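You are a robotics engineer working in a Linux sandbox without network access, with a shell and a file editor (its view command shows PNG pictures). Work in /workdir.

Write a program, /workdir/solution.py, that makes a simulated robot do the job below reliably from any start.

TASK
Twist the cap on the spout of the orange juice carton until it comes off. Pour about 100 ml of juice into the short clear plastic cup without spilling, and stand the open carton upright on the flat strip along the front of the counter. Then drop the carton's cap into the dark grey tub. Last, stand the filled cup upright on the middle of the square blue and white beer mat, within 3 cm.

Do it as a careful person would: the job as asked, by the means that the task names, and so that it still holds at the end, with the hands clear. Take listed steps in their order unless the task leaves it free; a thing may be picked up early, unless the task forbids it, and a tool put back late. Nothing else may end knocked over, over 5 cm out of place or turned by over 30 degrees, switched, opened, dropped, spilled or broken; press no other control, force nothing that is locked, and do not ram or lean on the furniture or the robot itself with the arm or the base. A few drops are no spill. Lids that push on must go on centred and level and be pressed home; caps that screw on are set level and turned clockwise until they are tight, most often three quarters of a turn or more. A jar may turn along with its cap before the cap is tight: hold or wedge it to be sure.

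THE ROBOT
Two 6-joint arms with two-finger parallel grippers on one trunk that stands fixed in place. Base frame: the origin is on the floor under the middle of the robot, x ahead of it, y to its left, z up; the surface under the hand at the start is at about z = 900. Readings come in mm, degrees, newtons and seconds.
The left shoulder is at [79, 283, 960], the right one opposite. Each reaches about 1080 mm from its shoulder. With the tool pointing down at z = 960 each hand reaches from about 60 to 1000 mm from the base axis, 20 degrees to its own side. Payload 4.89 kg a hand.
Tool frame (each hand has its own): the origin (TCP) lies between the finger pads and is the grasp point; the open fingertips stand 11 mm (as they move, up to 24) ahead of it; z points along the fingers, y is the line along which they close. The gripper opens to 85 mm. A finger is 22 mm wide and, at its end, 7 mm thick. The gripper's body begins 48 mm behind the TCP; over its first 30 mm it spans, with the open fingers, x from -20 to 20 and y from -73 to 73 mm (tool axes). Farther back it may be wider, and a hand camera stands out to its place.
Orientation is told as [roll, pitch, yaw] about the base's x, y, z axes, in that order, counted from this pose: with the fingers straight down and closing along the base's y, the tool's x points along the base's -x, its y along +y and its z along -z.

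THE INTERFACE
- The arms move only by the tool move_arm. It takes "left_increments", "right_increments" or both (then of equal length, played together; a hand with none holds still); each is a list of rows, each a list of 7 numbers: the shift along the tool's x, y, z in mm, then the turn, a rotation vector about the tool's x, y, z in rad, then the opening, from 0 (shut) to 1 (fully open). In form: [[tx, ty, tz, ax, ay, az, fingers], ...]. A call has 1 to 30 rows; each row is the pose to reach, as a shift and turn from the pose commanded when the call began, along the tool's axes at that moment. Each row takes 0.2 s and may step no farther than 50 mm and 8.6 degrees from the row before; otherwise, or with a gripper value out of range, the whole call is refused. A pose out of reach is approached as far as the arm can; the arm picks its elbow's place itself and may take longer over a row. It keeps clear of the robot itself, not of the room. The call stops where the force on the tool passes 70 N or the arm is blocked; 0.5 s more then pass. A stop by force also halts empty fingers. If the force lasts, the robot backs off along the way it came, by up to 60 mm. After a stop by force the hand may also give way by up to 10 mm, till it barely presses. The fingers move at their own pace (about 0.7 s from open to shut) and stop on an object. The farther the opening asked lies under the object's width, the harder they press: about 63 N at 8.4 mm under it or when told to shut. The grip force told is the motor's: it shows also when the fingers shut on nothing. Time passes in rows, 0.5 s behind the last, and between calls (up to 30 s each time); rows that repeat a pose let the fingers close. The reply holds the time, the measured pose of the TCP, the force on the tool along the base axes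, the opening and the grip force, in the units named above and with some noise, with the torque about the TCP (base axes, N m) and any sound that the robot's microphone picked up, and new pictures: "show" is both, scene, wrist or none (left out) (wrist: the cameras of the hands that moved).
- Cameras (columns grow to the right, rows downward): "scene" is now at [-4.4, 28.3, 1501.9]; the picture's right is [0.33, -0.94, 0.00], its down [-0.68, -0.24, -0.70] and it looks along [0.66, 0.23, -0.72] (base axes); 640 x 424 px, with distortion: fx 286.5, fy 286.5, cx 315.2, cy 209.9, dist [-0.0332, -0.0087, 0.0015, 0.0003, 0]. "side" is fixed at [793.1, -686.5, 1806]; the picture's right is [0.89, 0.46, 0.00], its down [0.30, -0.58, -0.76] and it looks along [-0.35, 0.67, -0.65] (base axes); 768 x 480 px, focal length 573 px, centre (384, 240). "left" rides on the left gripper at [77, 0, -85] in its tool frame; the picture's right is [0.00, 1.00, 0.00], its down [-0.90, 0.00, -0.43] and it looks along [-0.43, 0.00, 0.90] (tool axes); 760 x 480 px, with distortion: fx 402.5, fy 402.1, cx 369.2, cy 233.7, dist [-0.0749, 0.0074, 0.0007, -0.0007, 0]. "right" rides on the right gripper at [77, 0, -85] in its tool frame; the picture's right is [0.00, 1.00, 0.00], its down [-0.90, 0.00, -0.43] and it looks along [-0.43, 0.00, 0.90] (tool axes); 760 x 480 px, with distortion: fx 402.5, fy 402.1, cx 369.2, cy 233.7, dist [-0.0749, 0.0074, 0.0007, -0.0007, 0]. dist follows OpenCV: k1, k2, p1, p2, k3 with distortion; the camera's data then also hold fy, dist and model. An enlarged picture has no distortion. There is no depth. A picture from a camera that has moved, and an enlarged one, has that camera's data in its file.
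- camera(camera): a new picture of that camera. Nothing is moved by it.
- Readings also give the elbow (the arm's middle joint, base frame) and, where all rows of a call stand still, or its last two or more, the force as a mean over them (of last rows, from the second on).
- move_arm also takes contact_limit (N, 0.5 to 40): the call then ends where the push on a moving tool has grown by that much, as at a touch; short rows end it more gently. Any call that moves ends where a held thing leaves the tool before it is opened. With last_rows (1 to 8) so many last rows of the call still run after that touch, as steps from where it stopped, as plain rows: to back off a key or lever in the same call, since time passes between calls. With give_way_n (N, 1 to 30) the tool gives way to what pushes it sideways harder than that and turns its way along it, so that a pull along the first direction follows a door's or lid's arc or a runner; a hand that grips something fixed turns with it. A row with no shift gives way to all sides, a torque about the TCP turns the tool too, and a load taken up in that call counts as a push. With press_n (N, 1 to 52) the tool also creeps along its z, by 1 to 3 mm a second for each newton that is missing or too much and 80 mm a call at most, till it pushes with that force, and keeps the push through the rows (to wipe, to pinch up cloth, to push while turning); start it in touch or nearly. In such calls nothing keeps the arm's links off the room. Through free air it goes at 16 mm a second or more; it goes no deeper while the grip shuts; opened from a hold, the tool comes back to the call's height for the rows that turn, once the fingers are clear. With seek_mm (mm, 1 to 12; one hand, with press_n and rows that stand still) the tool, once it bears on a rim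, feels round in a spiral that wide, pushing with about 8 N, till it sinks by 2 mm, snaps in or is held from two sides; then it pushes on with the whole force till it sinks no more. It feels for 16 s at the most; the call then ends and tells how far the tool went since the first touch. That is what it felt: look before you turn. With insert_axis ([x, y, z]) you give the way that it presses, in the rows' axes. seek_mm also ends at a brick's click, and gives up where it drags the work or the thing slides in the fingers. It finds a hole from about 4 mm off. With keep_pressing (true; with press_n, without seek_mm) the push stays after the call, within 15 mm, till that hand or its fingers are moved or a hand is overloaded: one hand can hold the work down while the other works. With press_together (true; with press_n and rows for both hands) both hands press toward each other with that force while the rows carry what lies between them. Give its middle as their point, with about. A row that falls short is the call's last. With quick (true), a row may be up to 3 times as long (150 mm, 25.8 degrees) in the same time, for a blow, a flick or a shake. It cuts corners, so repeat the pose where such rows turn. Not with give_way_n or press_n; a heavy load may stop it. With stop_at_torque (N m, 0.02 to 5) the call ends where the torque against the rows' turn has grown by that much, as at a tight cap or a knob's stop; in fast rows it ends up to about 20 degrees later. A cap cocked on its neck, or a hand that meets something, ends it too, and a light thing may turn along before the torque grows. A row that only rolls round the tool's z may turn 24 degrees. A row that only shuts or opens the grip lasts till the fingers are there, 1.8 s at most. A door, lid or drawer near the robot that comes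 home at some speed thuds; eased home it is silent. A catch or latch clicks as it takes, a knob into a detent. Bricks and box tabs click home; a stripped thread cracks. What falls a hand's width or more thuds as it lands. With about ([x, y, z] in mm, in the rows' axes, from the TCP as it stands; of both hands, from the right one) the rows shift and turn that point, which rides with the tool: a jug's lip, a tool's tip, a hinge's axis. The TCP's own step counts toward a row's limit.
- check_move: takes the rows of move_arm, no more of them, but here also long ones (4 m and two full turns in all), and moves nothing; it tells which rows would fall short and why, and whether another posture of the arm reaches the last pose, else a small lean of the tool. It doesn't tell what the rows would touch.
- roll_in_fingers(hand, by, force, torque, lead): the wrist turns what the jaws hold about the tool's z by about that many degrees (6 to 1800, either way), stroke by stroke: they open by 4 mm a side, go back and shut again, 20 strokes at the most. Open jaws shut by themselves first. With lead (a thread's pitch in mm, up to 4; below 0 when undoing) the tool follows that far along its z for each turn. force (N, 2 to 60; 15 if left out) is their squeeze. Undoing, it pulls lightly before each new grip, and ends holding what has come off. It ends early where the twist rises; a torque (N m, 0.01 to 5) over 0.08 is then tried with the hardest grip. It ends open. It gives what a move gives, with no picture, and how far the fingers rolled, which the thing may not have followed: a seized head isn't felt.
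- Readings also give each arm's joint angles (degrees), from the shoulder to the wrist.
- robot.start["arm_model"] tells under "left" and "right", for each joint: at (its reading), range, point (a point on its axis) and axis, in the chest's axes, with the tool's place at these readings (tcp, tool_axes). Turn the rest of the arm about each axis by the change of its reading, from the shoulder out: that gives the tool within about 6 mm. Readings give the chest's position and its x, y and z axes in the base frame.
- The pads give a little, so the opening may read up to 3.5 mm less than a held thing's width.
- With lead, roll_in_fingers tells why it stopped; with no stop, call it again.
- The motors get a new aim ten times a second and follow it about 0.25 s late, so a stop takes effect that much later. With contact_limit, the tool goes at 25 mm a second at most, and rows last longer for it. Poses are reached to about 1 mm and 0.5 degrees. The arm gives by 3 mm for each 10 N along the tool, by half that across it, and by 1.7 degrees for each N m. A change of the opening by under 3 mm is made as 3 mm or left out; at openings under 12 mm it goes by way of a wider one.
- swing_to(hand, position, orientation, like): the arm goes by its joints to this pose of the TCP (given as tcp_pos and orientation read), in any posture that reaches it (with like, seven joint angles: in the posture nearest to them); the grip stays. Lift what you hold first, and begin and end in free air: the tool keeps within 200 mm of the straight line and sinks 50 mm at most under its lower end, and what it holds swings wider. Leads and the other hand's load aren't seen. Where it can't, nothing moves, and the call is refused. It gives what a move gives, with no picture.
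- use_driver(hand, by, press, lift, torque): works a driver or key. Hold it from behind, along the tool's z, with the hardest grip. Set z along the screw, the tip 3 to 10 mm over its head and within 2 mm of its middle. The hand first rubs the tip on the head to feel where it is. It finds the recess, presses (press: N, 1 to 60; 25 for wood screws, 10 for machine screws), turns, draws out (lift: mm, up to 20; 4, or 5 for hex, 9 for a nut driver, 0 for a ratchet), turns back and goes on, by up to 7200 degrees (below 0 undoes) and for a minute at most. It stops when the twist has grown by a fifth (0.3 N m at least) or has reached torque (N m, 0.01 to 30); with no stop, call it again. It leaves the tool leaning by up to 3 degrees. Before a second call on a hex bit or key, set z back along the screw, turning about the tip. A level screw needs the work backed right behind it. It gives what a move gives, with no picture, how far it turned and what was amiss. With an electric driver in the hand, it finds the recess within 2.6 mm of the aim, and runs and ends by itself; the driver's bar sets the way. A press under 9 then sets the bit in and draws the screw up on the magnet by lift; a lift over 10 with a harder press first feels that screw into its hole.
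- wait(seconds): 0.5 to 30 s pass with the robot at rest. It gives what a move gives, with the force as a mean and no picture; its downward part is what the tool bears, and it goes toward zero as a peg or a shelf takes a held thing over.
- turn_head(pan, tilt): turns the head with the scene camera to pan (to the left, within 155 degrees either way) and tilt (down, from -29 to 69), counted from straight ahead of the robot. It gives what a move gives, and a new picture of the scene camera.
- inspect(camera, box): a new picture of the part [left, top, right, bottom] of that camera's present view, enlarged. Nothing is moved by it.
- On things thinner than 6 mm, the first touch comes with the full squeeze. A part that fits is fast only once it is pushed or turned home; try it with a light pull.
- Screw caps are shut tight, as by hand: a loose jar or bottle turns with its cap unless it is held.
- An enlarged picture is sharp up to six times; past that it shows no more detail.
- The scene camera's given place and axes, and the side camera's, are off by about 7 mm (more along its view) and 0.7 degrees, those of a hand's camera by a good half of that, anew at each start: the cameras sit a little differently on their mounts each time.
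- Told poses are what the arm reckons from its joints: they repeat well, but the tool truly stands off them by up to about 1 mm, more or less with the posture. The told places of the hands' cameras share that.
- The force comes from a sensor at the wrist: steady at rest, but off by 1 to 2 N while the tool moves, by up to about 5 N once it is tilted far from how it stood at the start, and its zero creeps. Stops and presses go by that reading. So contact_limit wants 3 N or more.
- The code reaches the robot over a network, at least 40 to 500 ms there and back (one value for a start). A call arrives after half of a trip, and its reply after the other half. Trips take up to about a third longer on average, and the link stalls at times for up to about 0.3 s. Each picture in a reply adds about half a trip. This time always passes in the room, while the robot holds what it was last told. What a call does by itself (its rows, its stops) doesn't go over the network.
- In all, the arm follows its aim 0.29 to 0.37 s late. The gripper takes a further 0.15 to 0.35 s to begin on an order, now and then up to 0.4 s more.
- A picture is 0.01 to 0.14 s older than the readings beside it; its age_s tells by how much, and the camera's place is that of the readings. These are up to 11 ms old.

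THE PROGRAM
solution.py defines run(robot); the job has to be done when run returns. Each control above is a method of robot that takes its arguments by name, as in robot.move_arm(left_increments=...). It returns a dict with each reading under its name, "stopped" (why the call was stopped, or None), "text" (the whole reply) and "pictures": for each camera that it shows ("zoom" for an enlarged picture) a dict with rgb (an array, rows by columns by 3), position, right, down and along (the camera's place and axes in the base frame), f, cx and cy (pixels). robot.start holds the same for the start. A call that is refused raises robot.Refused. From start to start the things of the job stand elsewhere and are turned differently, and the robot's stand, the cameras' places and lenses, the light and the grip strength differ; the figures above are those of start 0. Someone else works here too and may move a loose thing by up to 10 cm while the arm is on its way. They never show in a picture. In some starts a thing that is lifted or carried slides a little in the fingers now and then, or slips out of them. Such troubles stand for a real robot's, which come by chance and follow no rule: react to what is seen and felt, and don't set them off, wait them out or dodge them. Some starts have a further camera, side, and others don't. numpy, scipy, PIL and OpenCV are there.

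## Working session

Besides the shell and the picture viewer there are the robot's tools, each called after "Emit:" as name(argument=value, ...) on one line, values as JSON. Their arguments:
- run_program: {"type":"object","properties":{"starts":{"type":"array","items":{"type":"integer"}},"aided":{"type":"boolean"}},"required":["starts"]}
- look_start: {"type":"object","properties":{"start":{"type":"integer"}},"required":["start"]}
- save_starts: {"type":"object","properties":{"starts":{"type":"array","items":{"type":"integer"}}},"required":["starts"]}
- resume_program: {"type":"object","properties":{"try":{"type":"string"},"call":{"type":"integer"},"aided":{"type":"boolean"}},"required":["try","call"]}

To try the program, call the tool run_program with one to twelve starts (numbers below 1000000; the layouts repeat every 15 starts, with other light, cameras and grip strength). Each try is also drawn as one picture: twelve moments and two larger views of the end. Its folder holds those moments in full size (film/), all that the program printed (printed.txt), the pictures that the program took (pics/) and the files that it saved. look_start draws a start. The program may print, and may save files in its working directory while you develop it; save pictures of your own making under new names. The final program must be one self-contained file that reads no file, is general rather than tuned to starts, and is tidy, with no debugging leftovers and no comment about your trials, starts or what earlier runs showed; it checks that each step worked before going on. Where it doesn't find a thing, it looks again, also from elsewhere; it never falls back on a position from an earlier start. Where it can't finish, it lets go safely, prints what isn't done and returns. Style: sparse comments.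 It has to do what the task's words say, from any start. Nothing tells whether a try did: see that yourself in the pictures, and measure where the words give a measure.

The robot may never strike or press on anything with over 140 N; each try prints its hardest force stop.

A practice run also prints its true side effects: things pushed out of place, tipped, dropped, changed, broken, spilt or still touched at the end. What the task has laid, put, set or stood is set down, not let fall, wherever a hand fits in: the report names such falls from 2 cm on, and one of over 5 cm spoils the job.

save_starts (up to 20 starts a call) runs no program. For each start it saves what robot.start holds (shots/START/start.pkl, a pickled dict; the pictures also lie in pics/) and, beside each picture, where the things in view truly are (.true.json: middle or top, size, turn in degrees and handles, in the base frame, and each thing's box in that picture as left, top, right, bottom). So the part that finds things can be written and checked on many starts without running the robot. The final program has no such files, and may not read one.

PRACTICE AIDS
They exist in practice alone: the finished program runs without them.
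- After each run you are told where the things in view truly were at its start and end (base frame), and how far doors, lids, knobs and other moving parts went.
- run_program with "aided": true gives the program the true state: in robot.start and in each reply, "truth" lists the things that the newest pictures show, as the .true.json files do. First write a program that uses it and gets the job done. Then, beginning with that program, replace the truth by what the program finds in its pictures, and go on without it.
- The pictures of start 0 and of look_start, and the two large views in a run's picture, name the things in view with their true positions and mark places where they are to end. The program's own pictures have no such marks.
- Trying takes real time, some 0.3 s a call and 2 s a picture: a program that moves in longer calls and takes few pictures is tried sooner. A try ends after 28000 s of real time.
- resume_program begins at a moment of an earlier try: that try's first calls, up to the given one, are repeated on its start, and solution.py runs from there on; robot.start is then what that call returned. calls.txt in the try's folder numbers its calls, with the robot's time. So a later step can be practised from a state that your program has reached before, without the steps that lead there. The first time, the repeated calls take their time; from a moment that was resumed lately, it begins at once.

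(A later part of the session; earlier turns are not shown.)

View /tmp/m0.png

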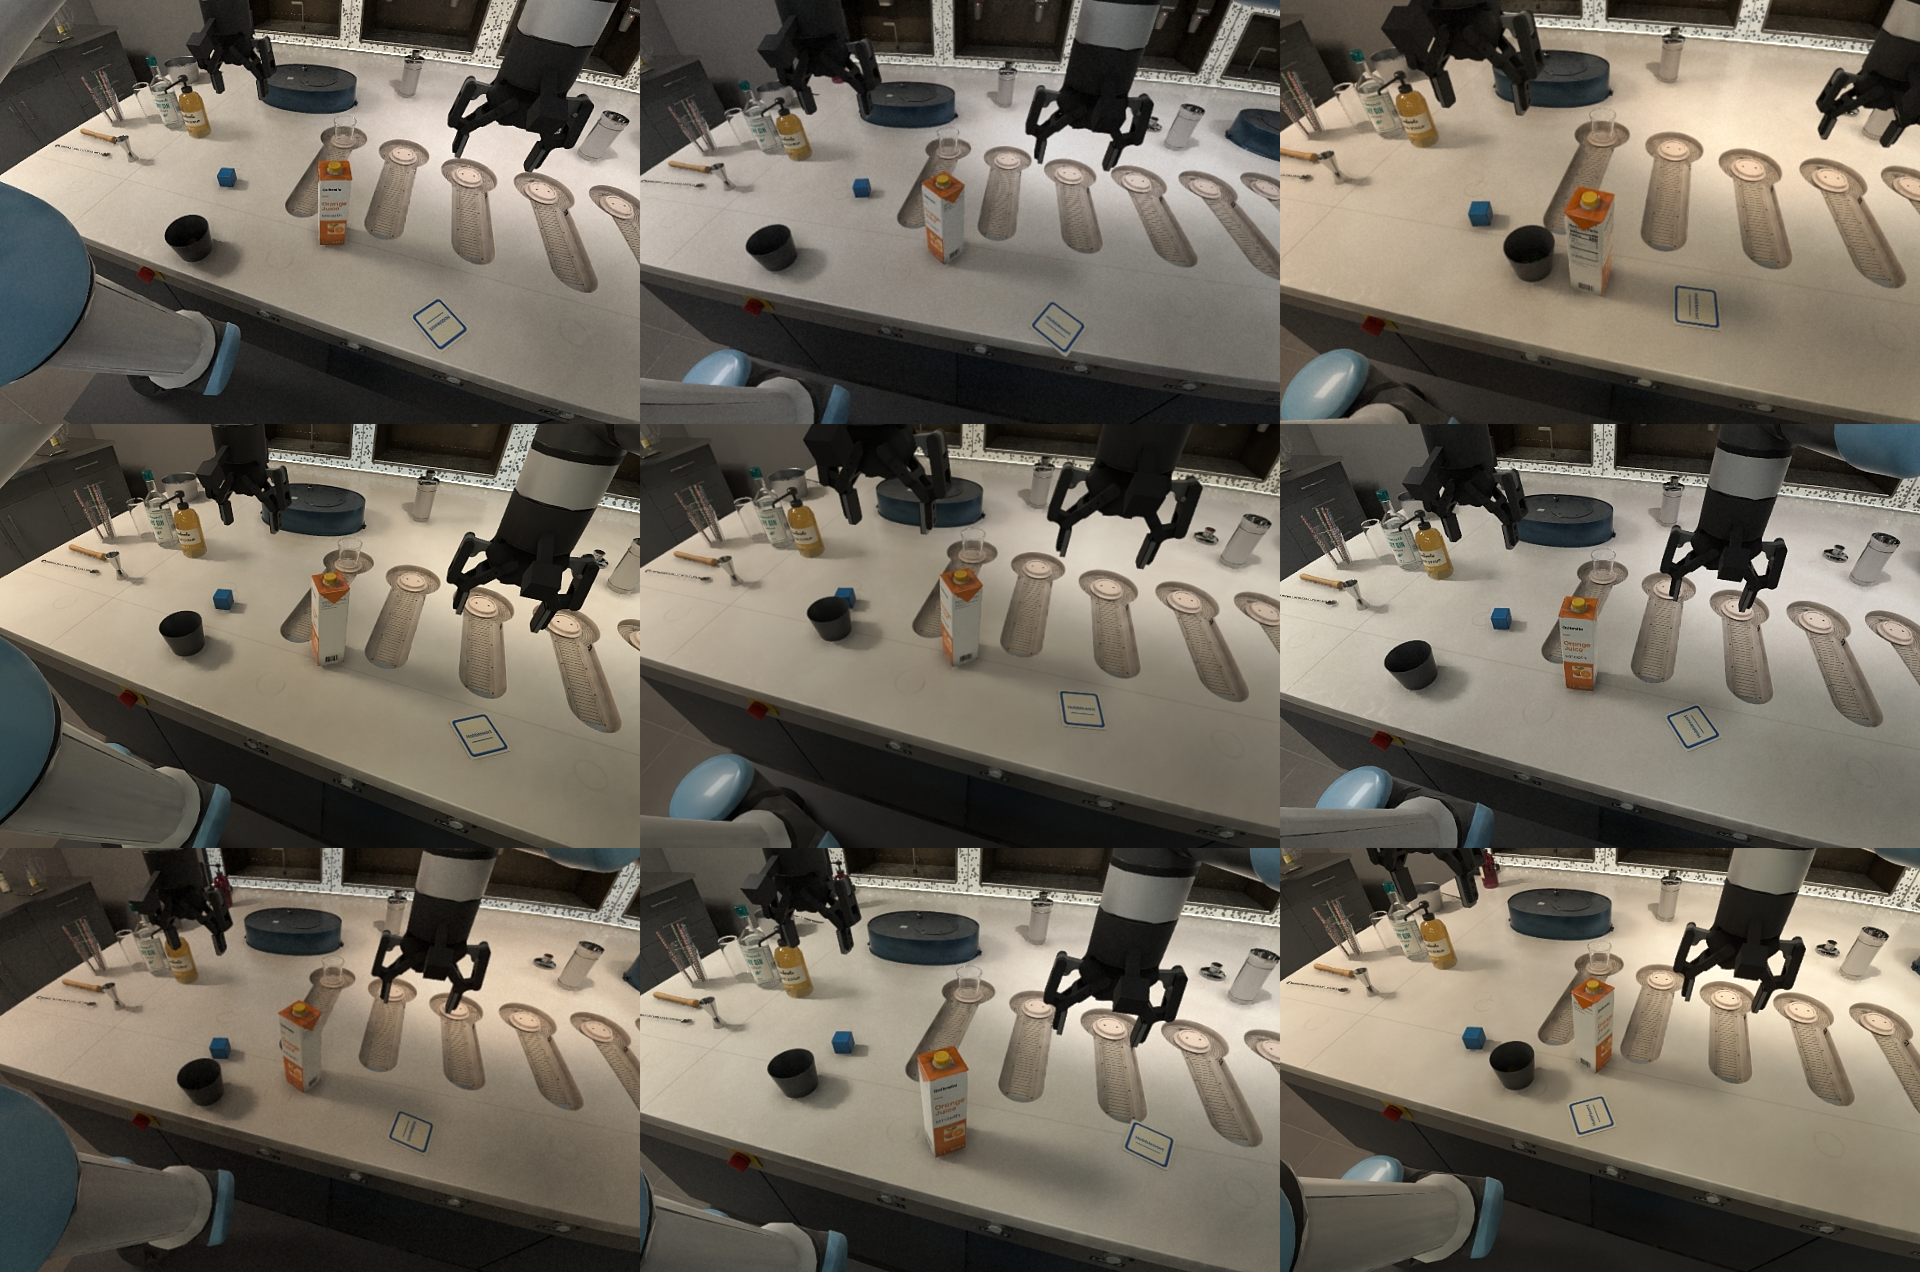

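View /tmp/m1.png

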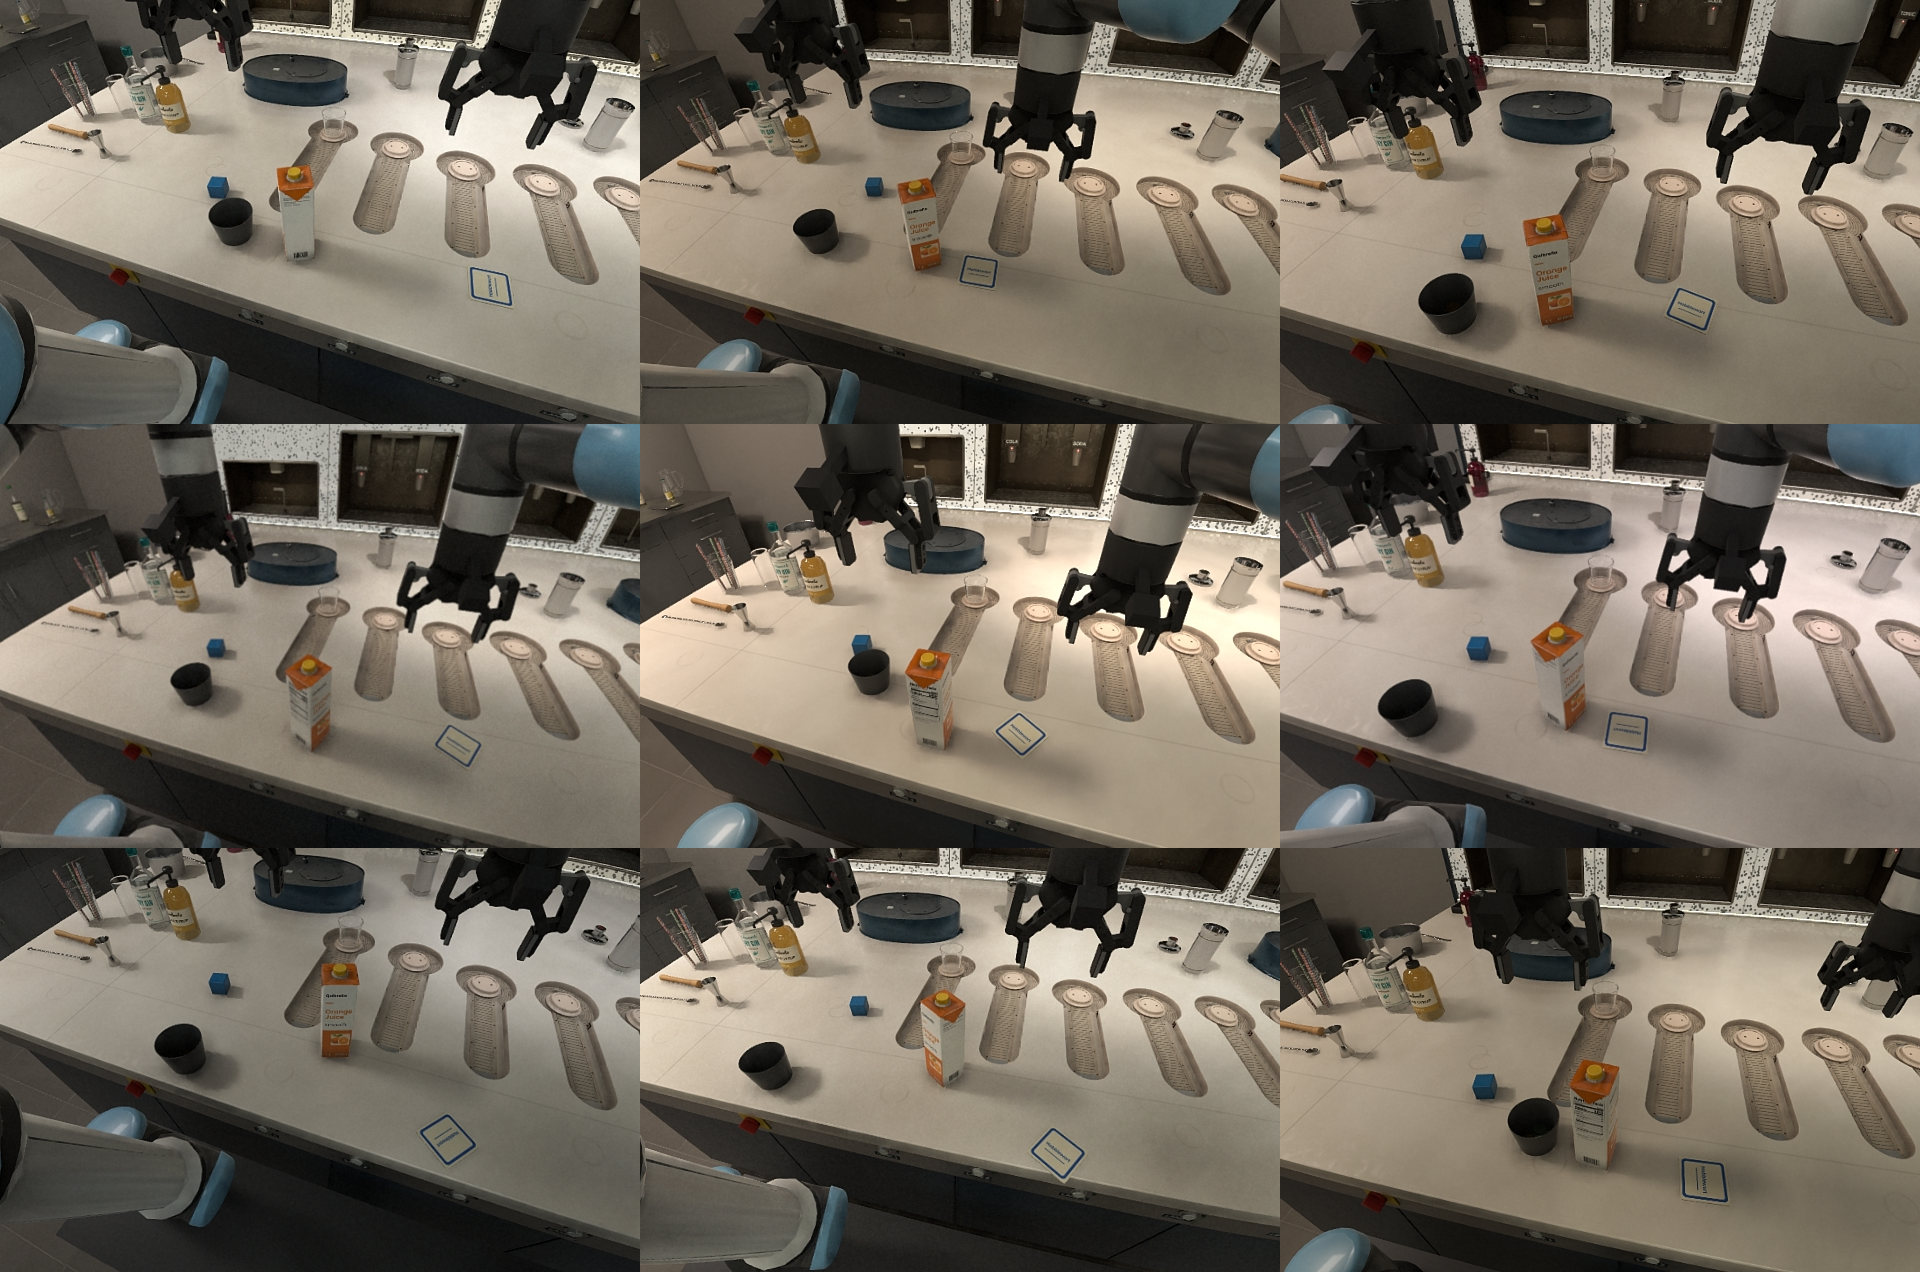

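```bash
mkdir -p /workdir/dev; cd /workdir; cat > dev/base.py <<'E'
import math
import cv2
import numpy as np
from scipy.spatial.transform import Rotation as Rot

UP = np.array([0.0, 0.0, 1.0])
TOOL_DOWN = np.diag([-1.0, 1.0, -1.0])


def unit(v):
    v = np.asarray(v, float)
    return v / np.linalg.norm(v, axis=-1, keepdims=True)


def heading(deg):
    return np.array([math.cos(math.radians(deg)), math.sin(math.radians(deg)), 0.0])


def wrap(deg, period=360.0):
    return (deg + period / 2) % period - period / 2


def turn(axis, deg):
    x, y, z = axis
    k = np.array([[0, -z, y], [z, 0, -x], [-y, x, 0]]) / math.sqrt(x * x + y * y + z * z)
    a = math.radians(deg)
    return np.eye(3) + math.sin(a) * k + (1 - math.cos(a)) * k @ k


def tool_axes(yaw, dip):
    """Fingers point along yaw, dip degrees under the horizon, camera on top."""
    z = heading(yaw) * math.cos(math.radians(dip)) - UP * math.sin(math.radians(dip))
    y = heading(yaw - 90)
    return np.column_stack([np.cross(y, z), y, z])


def axes_of(rpy):
    return Rot.from_euler('xyz', rpy, degrees=True).as_matrix() @ TOOL_DOWN


def rpy_of(R):
    M = R @ TOOL_DOWN
    pitch = math.atan2(-M[2, 0], math.hypot(M[0, 0], M[1, 0]))
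    roll = math.atan2(M[2, 1], M[2, 2]) if abs(M[2, 0]) < 1 - 1e-9 else 0.0
    N = M @ turn([1, 0, 0], -math.degrees(roll))
    return [math.degrees(a) for a in (roll, pitch, math.atan2(-N[0, 1], N[1, 1]))]


class Kin:
    def __init__(self, start, hand):
        m = start['arm_model'][hand]
        self.at = np.array(m['at'])
        self.range = np.array(m['range'])
        self.origin = np.array(start['chest position'])
        self.point = np.array(m['point']) + self.origin
        self.axis = np.array(m['axis'])
        self.tcp = np.array(m['tcp']) + self.origin
        self.R = np.array(m['tool_axes']).T

    def fk(self, q):
        R, t = np.eye(3), np.zeros(3)
        pts, axs = [], []
        for i in (0, 1, 3, 4, 5, 6):
            p, a = R @ self.point[i] + t, R @ self.axis[i]
            pts.append(p); axs.append(a)
            T = turn(a, q[i] - self.at[i])
            R, t = T @ R, T @ (t - p) + p
        return R @ self.tcp + t, R @ self.R, np.array(pts), np.array(axs)

    def ik(self, p, R, q):
        q = np.array(q, float)
        idx = [0, 1, 3, 4, 5, 6]
        for _ in range(100):
            t, A, pts, axs = self.fk(q)
            e = np.r_[(p - t) / 300, Rot.from_matrix(R @ A.T).as_rotvec()]
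            if np.abs(e).max() < 1e-3:
                return q
            J = np.vstack([np.cross(axs, t - pts).T / 300, axs.T])
            d = np.degrees(np.linalg.solve(J.T @ J + 1e-3 * np.eye(6), J.T @ e))
            q[idx] += d * min(1, 15 / np.abs(d).max())
        return None
E
cat > /tmp/t.py <<'E'
import sys; sys.path.insert(0,'dev')
from base import *
import pickle
np.set_printoptions(precision=1,suppress=True)
d=pickle.load(open('shots/0/start.pkl','rb'))
L=Kin(d,'left');Rr=Kin(d,'right')
for p,R in [((994,248,950),tool_axes(-5,20)),((994,248,950),tool_axes(-5,35)),((463,150,1130),tool_axes(-20,90)),((463,150,1230),tool_axes(-20,90)),((303,469,1000),tool_axes(20,90)),((400,0,950),tool_axes(-40,20)),((700,300,1100),tool_axes(-5,20))]:
    q=L.ik(np.array(p),R,[0,20,0,80,190,-90,0]); print(p,q); 
    if q is not None: print(L.fk(q)[2])
for yaw in (0,45,90):
    q=Rr.ik(np.array([463,150,1010]),tool_axes(yaw,0),[45,20,0,80,190,-90,0]); print(yaw,q); print(Rr.fk(q)[2])
E
python3 /tmp/t.py
```

```text
(994, 248, 950) [  1.5  97.3   0.  -41.6 305.6 -86.7  -1.2]
[[  59.9  420.   959.8]
 [  56.4  282.1  959.8]
 [ 481.2  402.1  905.8]
 [ 804.9  393.8 1126.8]
 [ 801.7  266.9 1126.7]
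 [ 861.   259.6  998.6]]
(994, 248, 950) None
(463, 150, 1130) [ 17.8  24.3   0.   62.  266.4 -90.   -2.2]
[[  59.9  420.   959.8]
 [  17.8  288.6  959.8]
 [ 224.5  359.8 1347.1]
 [ 597.   240.3 1372.1]
 [ 558.2  119.4 1372.1]
 [ 463.   150.  1272.1]]
(463, 150, 1230) [ 17.8  27.9   0.   41.7 249.6 -90.   -2.2]
[[  59.9  420.   959.8]
 [  17.8  288.6  959.8]
 [ 247.1  352.5 1335.5]
 [ 597.   240.3 1472.1]
 [ 558.2  119.4 1472.1]
 [ 463.   150.  1372.1]]
(303, 469, 1000) [-44.1  -7.8   0.  118.5 290.8 -90.  -24.1]
[[  59.9  420.   959.8]
 [ 155.9  320.9  959.8]
 [  23.1  374.6 1380.9]
 [ 286.5  629.7 1242.2]
 [ 374.8  538.4 1242.2]
 [ 303.1  468.9 1142.2]]
(400, 0, 950) [ 34.1   3.9   0.  127.  380.9 -84.4  -2. ]
[[  59.9  420.   959.8]
 [ -17.3  305.7  959.8]
 [  80.2  397.8 1383.9]
 [ 325.3  232.1 1126.7]
 [ 254.2  126.9 1126.7]
 [ 297.7   85.8  998.6]]
(700, 300, 1100) [ -4.7   8.2   0.   97.2 355.1 -80.9  -3.4]
[[  59.9  420.   959.8]
 [  71.3  282.5  959.8]
 [ 120.8  418.  1380.5]
 [ 497.5  449.2 1276.6]
 [ 507.9  322.6 1276.6]
 [ 567.   311.6 1148.6]]
0 [  61.1   34.4    0.    86.3   30.8 -151.1   -0. ]
[[  59.9 -420.   959.8]
 [ -61.  -353.4  959.8]
 [ 169.7 -206.4 1310.5]
 [ 332.2   88.7 1109.9]
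 [ 221.   150.  1110. ]
 [ 321.   150.  1010. ]]
45 [ 42.9  19.3   0.  110.5  39.8 -87.9  -0. ]
[[  59.9 -420.   959.8]
 [ -34.1 -319.   959.8]
 [ 157.9 -319.3 1360.9]
 [ 378.4 -114.1 1109.9]
 [ 291.9  -21.1 1110. ]
 [ 362.6   49.6 1010. ]]
90 [ 24.2  26.    0.  100.3  36.3 -24.2  -0. ]
[[  59.9 -420.   959.8]
 [   3.3 -294.1  959.8]
 [ 226.7 -337.4 1341.9]
 [ 515.  -207.8 1109.9]
 [ 463.   -92.  1109.9]
 [ 462.9    8.  1009.9]]
```

```bash
cd /workdir; cat > dev/arm.py <<'E'


class Arm:
    def __init__(self, job, hand):
        self.job, self.hand = job, hand
        self.kin = Kin(job.robot.start, hand) if 'arm_model' in job.robot.start else None
        self.opening = 1.0

    def read(self, key):
        return np.array(self.job.last[f'{self.hand}_{key}'], float)

    @property
    def pos(self):
        return self.read('tcp_pos')

    @property
    def axes(self):
        return axes_of(self.read('orientation'))

    def move(self, pos=None, axes=None, gap=None, step=35.0, spin=7.0, hold=0, **kw):
        if gap is not None:
            self.opening = min(1.0, max(0.0, gap / 85.0))
        p1 = self.pos if pos is None else np.array(pos, float)
        R1 = self.axes if axes is None else axes
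        while True:
            p0, R0 = self.pos, self.axes
            d, w = R0.T @ (p1 - p0), Rot.from_matrix(R0.T @ R1).as_rotvec()
            n = max(1, math.ceil(max(np.linalg.norm(d) / step, np.degrees(np.linalg.norm(w)) / spin)))
            rows = [[*(d * min(1, k / n)), *(w * min(1, k / n)), self.opening] for k in range(1, n + 1 + hold)]
            r = self.job.call('move_arm', **{f'{self.hand}_increments': [[float(x) for x in row] for row in rows[:30]]}, **kw)
            if len(rows) <= 30 or r['stopped']:
                return r

    def swing(self, pos, axes, like):
        return self.job.call('swing_to', hand=self.hand, position=[float(x) for x in pos], orientation=rpy_of(axes), like=[float(x) for x in like])


class Job:
    def __init__(self, robot):
        self.robot = robot
        self.last = dict(robot.start)
        self.left, self.right = Arm(self, 'left'), Arm(self, 'right')

    def call(self, name, **kw):
        r = getattr(self.robot, name)(**kw)
        self.last.update(r)
        return r
E
cat > dev/e1.py <<'E'


def run(robot):
    import os
    print(os.getcwd(), os.listdir('.'), os.path.exists('/workdir/dev'))
    j = Job(robot)
    print(robot.start['truth'])
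    r = j.call('inspect', camera='scene', box=[292, 95, 398, 165]); print(r['text'], r.keys(), {k: v for k, v in r['pictures']['zoom'].items() if k != 'rgb'}, r['pictures']['zoom']['rgb'].shape)
    r = j.call('inspect', camera='scene', box=[282, 140, 388, 210])
    for k in range(6):
        r = j.call('wait', seconds=2); print(r['clock'], r['right_contact_force'], r['right_wrist_torque'], r['right_tcp_pos'], r['right_orientation'])
    print(r['text'])
    r = j.left.swing([640, 340, 1200], tool_axes(-12, 20), [0, 10, 0, 90, 0, -90, 0]); print(r['text'])
    r = j.left.move([780, 280, 1050], tool_axes(-10, 20), show='both'); print(r['text'])
    r = j.left.move([830, 268, 975], tool_axes(-10, 15), show='both'); print(r['text'])
    r = j.right.swing([400, -150, 1200], tool_axes(30, 0), [40, 10, 0, 90, 20, -90, 0]); print(r['text'])
    r = j.right.move(np.array([463, 150, 1200]) - 150 * heading(21), tool_axes(21, 10), show='both'); print(r['text'])
    r = j.right.move(np.array([463, 150, 1080]) - 150 * heading(21), tool_axes(21, 0), show='both'); print(r['text'])
    r = j.right.move(np.array([463, 150, 1010]) - 120 * heading(21), tool_axes(21, 0), show='both'); print(r['text'])
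    j.call('camera', camera='side')
    for k in range(10):
        r = j.call('wait', seconds=2); print(r['clock'], r['right_contact_force'], r['right_wrist_torque'], r['right_tcp_pos'], r['right_orientation'])
E
cat dev/base.py dev/arm.py dev/e1.py > solution.py
```

```text
(no output)
```

Emit:
run_program(starts=[0], aided=true)

```text
start 0: the program ran to its end; ended at 69 s after 26 calls; force stops 0; side effects: none; picture: runs/002_start0/film.png
truly, at the start (base frame, mm): juice carton middle [463.0, 150.0, 1016.0], turned -69.0 degrees; plastic cup middle [944.0, 248.0, 933.0], turned -90.0 degrees; counter front strip top [360.0, -300.0, 900.0], turned -90.0 degrees; lid middle [463.0, 150.0, 1131.0], turned -69.0 degrees; scrap tub middle [303.0, 469.0, 938.0], turned 64.0 degrees; beer mat middle [310.0, -140.0, 901.0], turned 140.0 degrees; crown cap middle [315.0, 453.0, 907.0], turned 64.0 degrees; small block middle [560.0, 528.0, 922.0], turned -76.0 degrees; crown cap middle [312.0, 487.0, 907.0], turned 64.0 degrees; crown cap middle [283.0, 467.0, 907.0], turned 64.0 degrees
truly, at the end (base frame, mm): juice carton middle [463.0, 150.0, 1016.0], turned -69.0 degrees; plastic cup middle [944.0, 248.0, 933.0], turned -90.0 degrees; counter front strip top [360.0, -300.0, 900.0], turned -90.0 degrees; lid middle [463.0, 150.0, 1131.0], turned -69.0 degrees; scrap tub middle [303.0, 469.0, 938.0], turned 64.0 degrees; beer mat middle [310.0, -140.0, 901.0], turned 140.0 degrees; first cup carrier middle [945.0, 248.0, 886.0], slid to 0.0 (shut 0.0, open 395.0); second cup carrier middle [918.0, 14.0, 886.0], slid to 0.0 (shut 0.0, open 368.0); first lane key middle [254.0, 262.0, 775.0], slid to -0.0 (shut 0.0, open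 5.0); small block middle [560.0, 528.0, 922.0], turned -76.0 degrees; third lane key middle [253.0, -214.0, 775.0], slid to -0.0 (shut 0.0, open 5.0)
truly, parts that move: first cup carrier slides from 0 (shut) to 395 (open) mm: 0 at the start, 0 to 0 on the way, 0 at the end; second cup carrier slides from 0 (shut) to 368 (open) mm: 0 at the start, 0 to 0 on the way, 0 at the end; first lane key slides from 0 (shut) to 5 (open) mm: -0 at the start, -0 to -0 on the way, -0 at the end; third lane key slides from 0 (shut) to 5 (open) mm: -0 at the start, -0 to -0 on the way, -0 at the end
an, tilt: [19.2, 45.9]
clock: 36.8
left_tcp_pos: [829.7, 267.9, 974.8]
left_orientation: [0.6, 74.9, 170.7]
left_contact_force: [-0.8, -0.5, 1.2]
left_wrist_torque: [0.03, 0.17, 0.1]
left_finger_gap: 85.2
left_gripper_force: 0.0
left_joint angles: [-2.4, 30.9, 0.0, 88.2, 13.7, -78.2, -3.1]
left_elbow: [279.1, 422.0, 1325.0]
right_tcp_pos: [323.5, 96.6, 1080.4]
right_orientation: [176.8, 89.7, 17.7]
right_contact_force: [-1.6, 1.4, -2.2]
right_wrist_torque: [0.16, -0.21, -0.34]
right_finger_gap: 85.2
right_gripper_force: 0.1
right_joint angles: [67.0, 9.8, 0.0, 110.8, 31.1, -136.0, -0.3]
right_elbow: [82.1, -351.0, 1379.1]
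right joints allow a turn about the tool's z of: [170.0, -170.0]
chest position: [-0.1, 0.0, 959.8]
chest axes: [[1.0, 0.0, 0.0], [0.0, 1.0, 0.0], [0.0, 0.0, 1.0]]
head pan, tilt: [19.2, 45.9]
clock: 38.8
left_tcp_pos: [829.7, 268.0, 974.8]
left_orientation: [0.6, 74.9, 170.7]
left_contact_force: [-0.5, -0.9, 1.3]
left_wrist_torque: [0.03, 0.19, 0.14]
left_finger_gap: 85.2
left_gripper_force: 0.1
left_joint angles: [-2.4, 30.9, 0.0, 88.2, 13.7, -78.2, -3.1]
left_elbow: [279.1, 422.0, 1325.0]
right_tcp_pos: [351.4, 107.4, 1010.1]
right_orientation: [167.4, 89.8, 8.6]
right_contact_force: [-2.0, 1.4, -1.9]
right_wrist_torque: [0.15, -0.17, -0.36]
right_finger_gap: 85.2
right_gripper_force: 0.1
right_joint angles: [64.0, 17.4, 0.0, 113.5, 41.2, -132.8, -0.3]
right_elbow: [109.0, -302.8, 1365.9]
right joints allow a turn about the tool's z of: [170.0, -170.0]
chest position: [-0.1, 0.0, 959.8]
chest axes: [[1.0, 0.0, 0.0], [0.0, 1.0, 0.0001], [0.0, -0.0001, 1.0]]
head pan, tilt: [19.2, 45.9]
42.8 [-2.3, 1.4, -2.3] [0.18, -0.22, -0.37] [351.7, 107.2, 1009.6] [152.8, 89.9, -5.9]
45.7 [-1.9, 1.8, -2.6] [0.19, -0.27, -0.4] [351.7, 107.2, 1009.6] [152.9, 89.9, -5.9]
48.6 [-1.9, 1.7, -2.0] [0.16, -0.19, -0.39] [351.7, 107.2, 1009.6] [152.7, 89.9, -6.0]
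51.5 [-2.2, 1.5, -2.1] [0.17, -0.2, -0.38] [351.7, 107.2, 1009.6] [152.6, 89.9, -6.1]
54.5 [-2.0, 1.7, -2.3] [0.18, -0.22, -0.39] [351.7, 107.2, 1009.6] [152.7, 89.9, -6.0]
57.4 [-2.2, 1.2, -2.3] [0.17, -0.23, -0.34] [351.7, 107.2, 1009.6] [152.8, 89.9, -6.0]
60.3 [-2.4, 1.3, -2.2] [0.16, -0.2, -0.36] [351.7, 107.2, 1009.6] [152.8, 89.9, -5.9]
63.2 [-2.3, 1.4, -2.0] [0.16, -0.19, -0.38] [351.7, 107.2, 1009.6] [152.7, 89.9, -6.0]
66.2 [-1.9, 1.2, -2.3] [0.17, -0.23, -0.34] [351.7, 107.2, 1009.6] [152.5, 89.9, -6.3]
69.1 [-2.0, 1.6, -2.3] [0.17, -0.22, -0.38] [351.7, 107.2, 1009.6] [152.6, 89.9, -6.1]
```

```bash
cd /workdir; ls -R runs/002_start0; cut -c1-400 runs/002_start0/printed.txt | head -42; cut -c1-150 runs/002_start0/calls.txt
```

```text
runs/002_start0:
calls.txt
film
film.png
pics
printed.txt
solution.py

runs/002_start0/film:
00_0s.png
01_7s.png
02_19s.png
03_25s.png
04_27s.png
05_35s.png
06_39s.png
07_46s.png
08_51s.png
09_57s.png
10_69s.png
11_69s.png

runs/002_start0/pics:
000_left.json
000_left.png
000_right.json
000_right.png
000_scene.json
000_scene.png
000_side.json
000_side.png
001_zoom.json
001_zoom.png
002_zoom.json
002_zoom.png
013_left.json
013_left.png
013_scene.json
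013_scene.png
014_left.json
014_left.png
014_scene.json
014_scene.png
016_right.json
016_right.png
016_scene.json
016_scene.png
017_right.json
017_right.png
017_scene.json
017_scene.png
018_right.json
018_right.png
018_scene.json
018_scene.png
019_side.json
019_side.png
/workdir/runs/002_start0 ['.link', 'solution.py', 'printed.txt', 'pics'] True
[{'name': 'juice carton', 'centre': [463.0, 150.0, 1016.0], 'size': [69.0, 69.0, 233.0], 'yaw': -69.0, 'tilt': 0, 'foot_top_z': [900.0, 1133.0]}, {'name': 'plastic cup', 'centre': [944.0, 248.0, 933.0], 'size': [82.0, 80.0, 75.0], 'yaw': -90.0, 'tilt': 0, 'foot_top_z': [895.0, 970.0]}, {'name': 'counter front strip', 'top': [360.0, -300.0, 900.0], 'size': [1900.0, 240.0], 'yaw': -90.0}, {'name': '
5.93 times; it has an f, cx and cy of its own dict_keys(['stopped', 'text', '5.93 times; it has an f, cx and cy of its own', 'truth', 'pictures']) {'position': array([  -4.4,   28.3, 1501.9]), 'right': array([ 0.3281, -0.9446,  0.    ]), 'down': array([-0.6779, -0.2355, -0.6964]), 'along': array([ 0.6578,  0.2285, -0.7177]), 'f': 1700.1, 'cx': 141.1, 'cy': 689.3, 'age_s': 0.024} (422, 640, 3)
4.0 [0.1, -0.2, -0.1] [0.04, 0.02, 0.0] [375.1, -97.4, 1278.6] [0.0, 0.0, 0.0]
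6.9 [-0.3, 0.0, 0.3] [0.0, -0.04, 0.0] [375.1, -97.4, 1278.6] [0.0, 0.0, 0.0]
9.8 [-0.1, 0.0, 0.1] [0.01, -0.02, 0.0] [375.1, -97.4, 1278.6] [0.0, 0.0, 0.0]
12.7 [-0.1, -0.4, 0.3] [0.05, -0.03, 0.0] [375.1, -97.4, 1278.6] [0.0, 0.0, 0.0]
15.7 [-0.1, -0.1, -0.1] [0.02, -0.02, 0.0] [375.2, -97.4, 1278.6] [0.0, 0.0, 0.0]
18.5 [0.1, -0.1, 0.1] [0.01, 0.02, -0.01] [375.1, -97.4, 1278.6] [0.0, 0.0, 0.0]
clock: 18.5
left_tcp_pos: [447.5, 337.6, 1277.4]
left_orientation: [0.0, 0.0, 0.0]
left_contact_force: [0.1, -0.1, 0.1]
left_mean force: [-0.02, 0.05, 0.15]
left_wrist_torque: [0.01, 0.01, 0.0]
left_finger_gap: 85.2
left_gripper_force: 0.2
left_joint angles: [-7.8, -12.5, 0.0, 80.9, 68.4, 90.0, -7.8]
left_elbow: [-29.9, 401.0, 1374.9]
right_tcp_pos: [375.1, -97.4, 1278.6]
right_orientation: [0.0, 0.0, 0.0]
right_contact_force: [0.1, -0.1, 0.1]
right_mean force: [0.08, -0.09, 0.07]
right_wrist_torque: [0.01, 0.02, -0.01]
right_finger_gap: 85.2
right_gripper_force: 0.0
right_joint angles: [28.4, -4.9, 0.0, 74.5, 69.5, 90.0, 28.3]
right_elbow: [24.1, -431.0, 1382.9]
chest position: [-0.1, 0.0, 959.8]
chest axes: [[1.0, 0.0, 0.0], [0.0, 1.0, 0.0], [0.0, 0.0, 1.0]]
head pan, tilt: [19.2, 45.9]
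clock: 22.8
left_tcp_pos: [639.6, 339.9, 1199.8]
left_orientation: [0.7, 70.0, 168.7]
left_contact_force: [-0.7, -0.9, 1.1]
left_wrist_torque: [0.07, 0.14, 0.15]
left_finger_gap: 85.2
left_gripper_force: 0.0
left_joint angles: [-16.7, -2.8, 0.0, 94.2, -21.2, -63.1, -10.4]
left_elbow: [42.0, 407.0, 1384.1]
right_tcp_pos: [375.2, -97.4, 1278.6]
right_orientation: [0.0, 0.0, 0.0]
1 0.2 s inspect
2 0.8 s inspect
3 4.0 s wait
4 6.9 s wait
5 9.8 s wait
6 12.7 s wait
7 15.7 s wait
8 18.5 s wait
9 22.8 s swing_to
10 25.1 s move_arm
11 27.1 s move_arm
12 31.9 s swing_to
13 34.6 s move_arm
14 36.8 s move_arm
15 38.8 s move_arm
16 39.6 s camera
17 42.8 s wait
18 45.7 s wait
19 48.6 s wait
20 51.5 s wait
21 54.5 s wait
22 57.4 s wait
23 60.3 s wait
24 63.2 s wait
25 66.2 s wait
26 69.1 s wait
```

View /workdir/runs/002_start0/film.png

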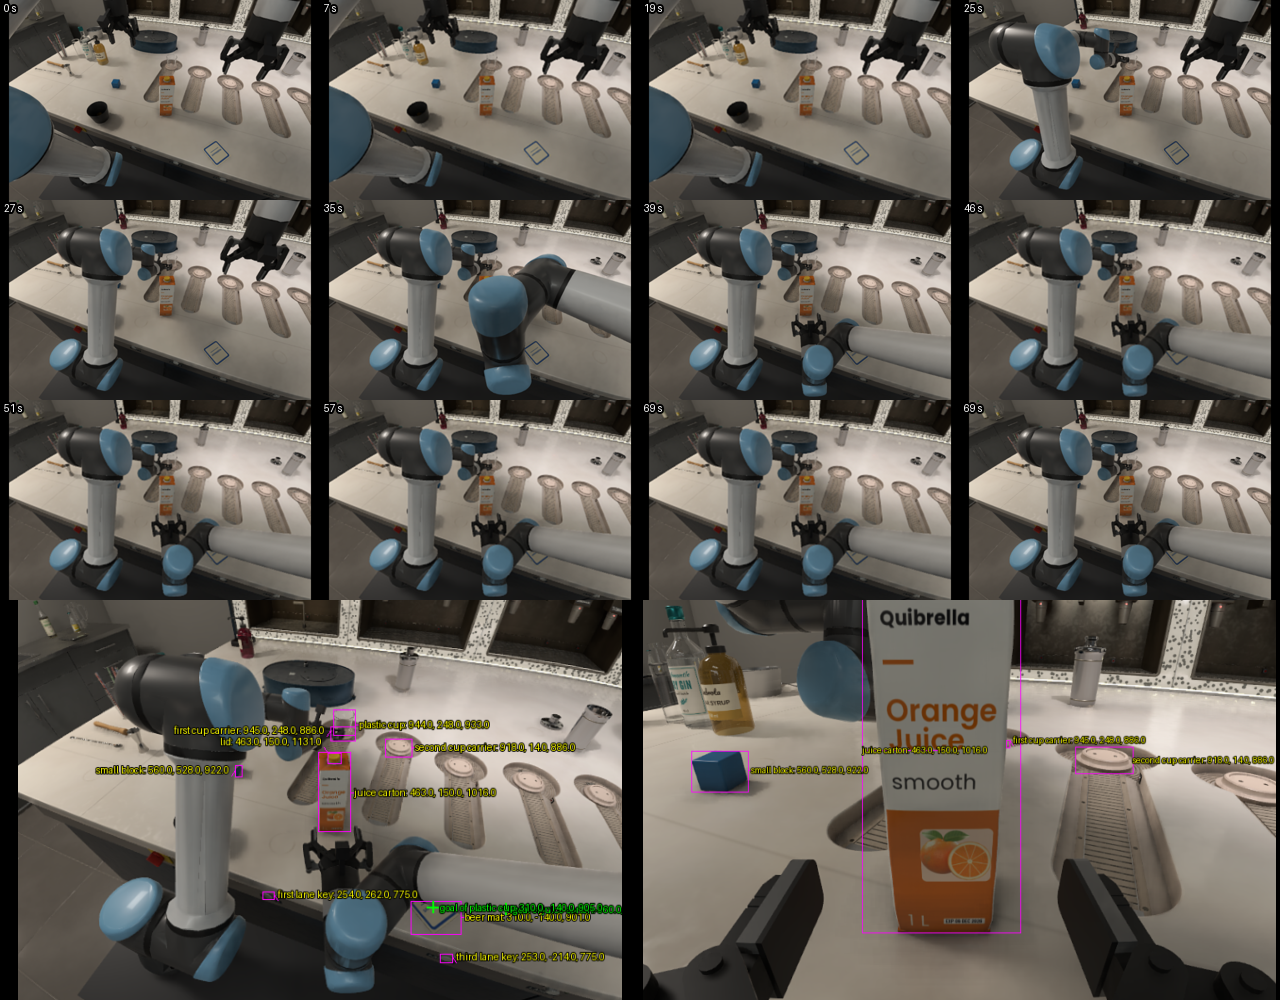

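```bash
cd /workdir; cat > mont.py <<'E'
import sys
from PIL import Image, ImageDraw
out,cols,scale=sys.argv[1],int(sys.argv[2]),float(sys.argv[3]); fs=sys.argv[4:]
ims=[Image.open(f).convert('RGB') for f in fs]
ims=[i.resize((int(i.width*scale),int(i.height*scale)),Image.LANCZOS) for i in ims]
w=max(i.width for i in ims);h=max(i.height for i in ims)
W=Image.new('RGB',(w*cols,h*((len(ims)+cols-1)//cols)))
for k,i in enumerate(ims):
    ImageDraw.Draw(i).text((2,2),fs[k].replace('runs/','').replace('pics/','').replace('.png',''),fill=(0,255,0))
    W.paste(i,(k%cols*w,k//cols*h))
W.save(out)
E
P=runs/002_start0/pics; python3 mont.py /tmp/m.png 2 1 $P/001_zoom.png $P/002_zoom.png $P/013_left.png $P/014_left.png $P/016_right.png $P/017_right.png
```

```text
(no output)
```

View /tmp/m.png

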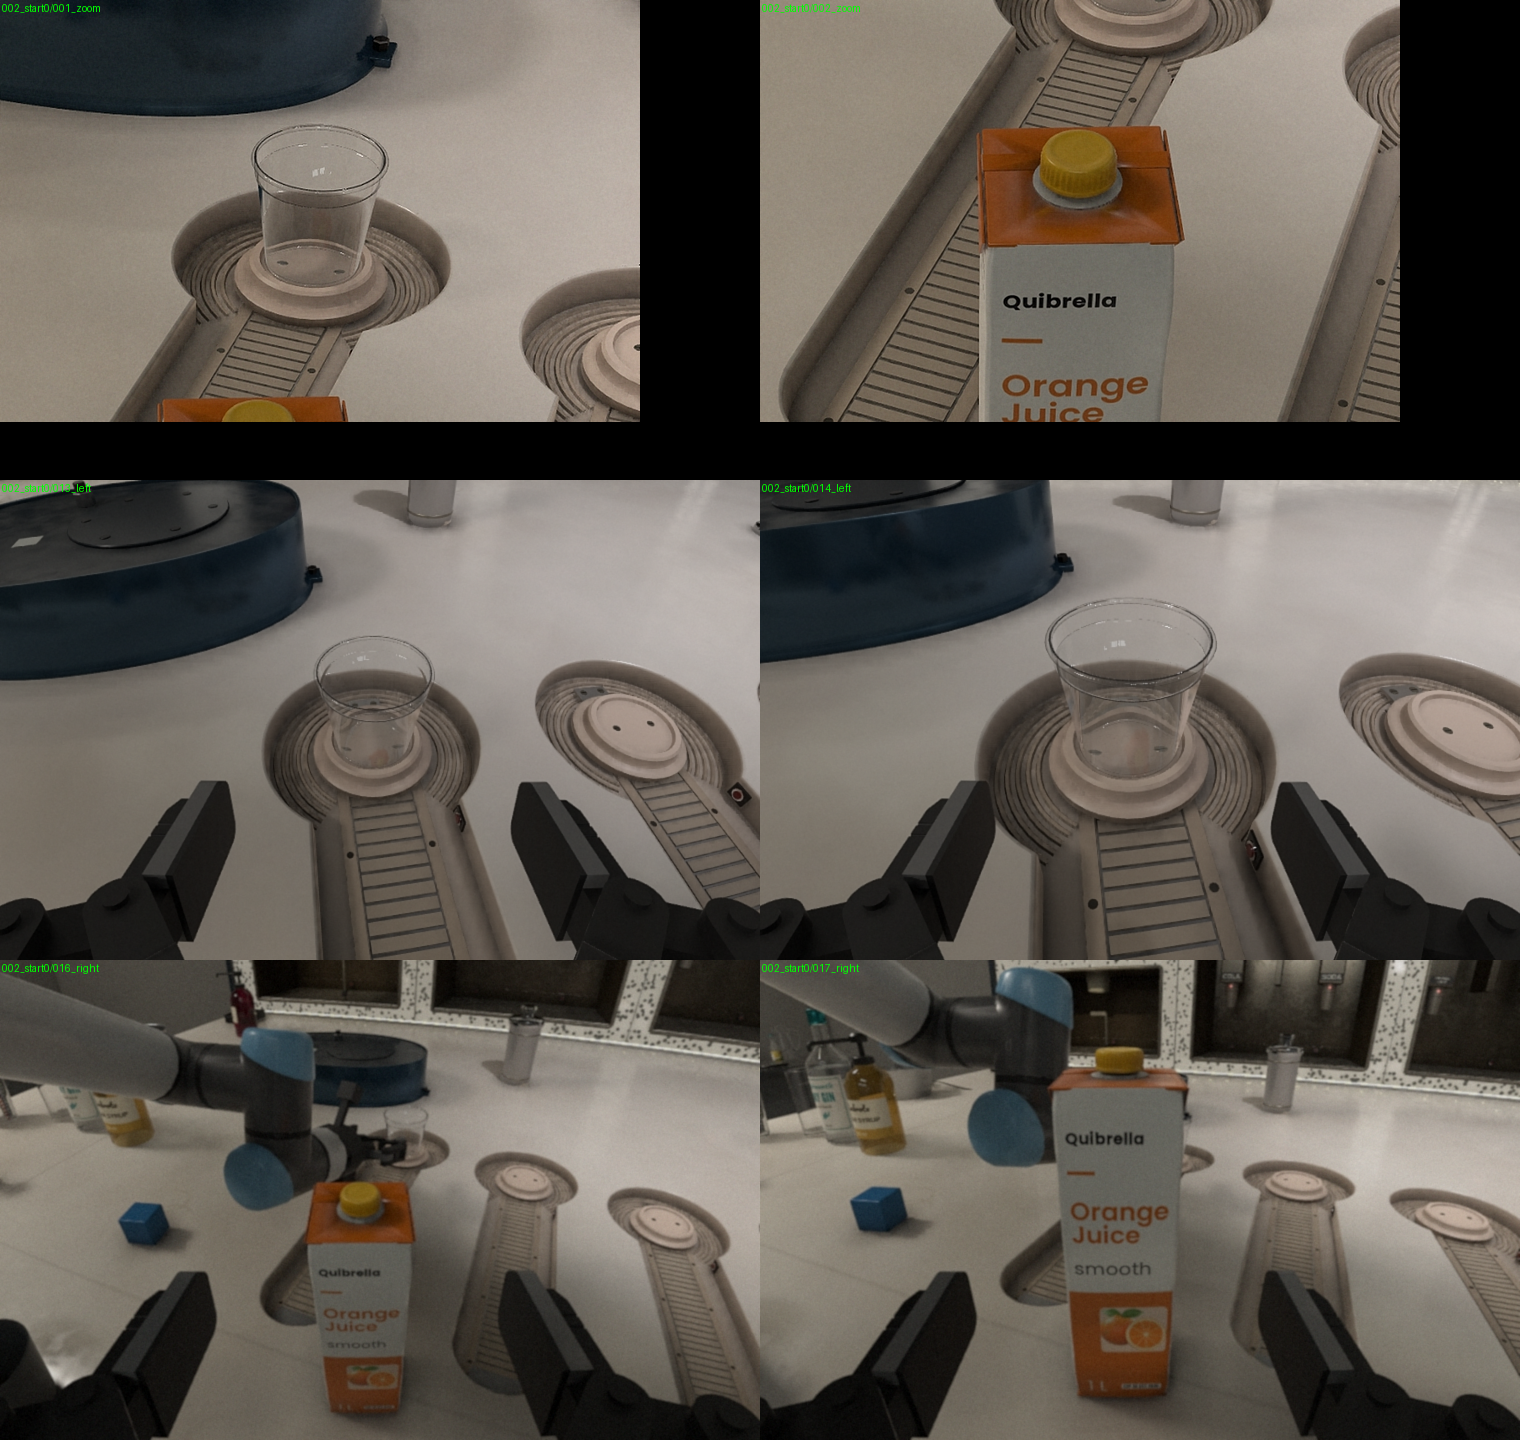

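```bash
cd /workdir; cat > dev/e2.py <<'E'


def st(j, h, tag, r=None):
    L = j.last
    print(tag, L['clock'], L[h + '_tcp_pos'], 'F', L[h + '_contact_force'], (r or {}).get(h + '_mean force'), 'T', L[h + '_wrist_torque'], 'gap', L[h + '_finger_gap'], L[h + '_gripper_force'], L['stopped'], flush=True)


def extra(r):
    print({k: v for k, v in r.items() if not k.startswith(('left_', 'right_', 'chest', 'head', 'text', 'pictures', 'truth'))})


def run(robot):
    j = Job(robot)
    L, R = j.left, j.right
    c = np.array([463, 150, 1000.])
    R.swing([400, -150, 1200], tool_axes(30, 0), [40, 10, 0, 90, 20, -90, 0])
    L.swing([560, 400, 1250], tool_axes(-12, 20), [0, 10, 0, 90, 0, -90, 0])
    R.move(c - 130 * heading(21) + 20 * UP, tool_axes(21, 0))
    R.move(c - 60 * heading(21), tool_axes(21, 0))
    r = R.move(c, tool_axes(21, 0), hold=3); st(j, 'right', 'at', r)
    for g in (72, 69, 66, 63):
        r = R.move(gap=g, hold=4); st(j, 'right', f'g{g}', r)
    r = R.move(c + 12 * UP, step=4, hold=4, show='both'); st(j, 'right', 'lift', r); print(r['truth'][0])
    r = j.call('wait', seconds=2); st(j, 'right', 'w', r)
    w = np.array([400, 0, 1000.])
    r = R.move(w + 12 * UP, tool_axes(50, 0), step=20, spin=4, hold=3); st(j, 'right', 'carry', r)
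    r = R.move(w - 5 * UP, tool_axes(50, 0), step=1.5, contact_limit=4); st(j, 'right', 'down', r); extra(r)
    r = j.call('wait', seconds=1); st(j, 'right', 'w', r)
    u = np.array([944, 248, 946.])
    A = tool_axes(-12, 18)
    L.move(u - 120 * heading(-12) + 40 * UP, A)
    L.move(u - 60 * heading(-12), A)
    r = L.move(u, A, step=15, hold=3, show='wrist'); st(j, 'left', 'at', r)
    for g in (73, 70, 67, 64):
        r = L.move(gap=g, hold=4, show='wrist'); st(j, 'left', f'g{g}', r); print([t for t in r['truth'] if t['name'] == 'plastic cup'])
    r = L.move(u + 20 * UP, step=5, hold=3, show='wrist'); st(j, 'left', 'lift', r); print([t for t in r['truth'] if t['name'] == 'plastic cup'])
    v = np.array([590, 175, 951.])
    A = tool_axes(-20, 18)
    r = L.move(v + 15 * UP, A, step=25, hold=3, show='both'); st(j, 'left', 'carry', r); print([t for t in r['truth'] if t['name'] == 'plastic cup'])
    r = L.move(v - 4 * UP, A, step=1.2, contact_limit=3); st(j, 'left', 'down', r)
    r = L.move(gap=85, hold=3, show='wrist'); print([t for t in r['truth'] if t['name'] == 'plastic cup'])
    L.move(v - 70 * heading(-20), A, step=15, show='wrist')
    L.move(v - 70 * heading(-20) + 300 * UP + [0, 100, 0], A)
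    D = axes_of([0, 0, -45])
    r = L.swing([450, 200, 1280], D, [30, 0, 0, 80, 70, 90, 0]); print(r['left_joint angles'])
    r = L.move([400, 0, 1200], D, show='both')
    lid = np.array([t for t in r['truth'] if t['name'] == 'lid'][0]['centre']); print(lid)
    r = L.move(lid + 40 * UP, D, gap=45, show='wrist')
    r = L.move(lid + 16 * UP, D, step=8, hold=3, show='both'); st(j, 'left', 'cap', r)
    for k in range(3):
        r = j.call('roll_in_fingers', hand='left', by=-720, force=30, torque=2.0, lead=-3)
        print(r['text'])
        st(j, 'left', 'rolled', r)
        r2 = j.call('camera', camera='left'); print([t for t in r2['truth'] if t['name'] in ('lid', 'juice carton')])
        if r['left_gripper_force'] > 5:
            break
    r = L.move(L.pos + 30 * UP, step=5, contact_limit=6, show='both'); st(j, 'left', 'up', r)
    print([t for t in r['truth'] if t['name'] in ('lid', 'juice carton')])
E
cat dev/base.py dev/arm.py dev/e2.py > solution.py
```

```text
(no output)
```

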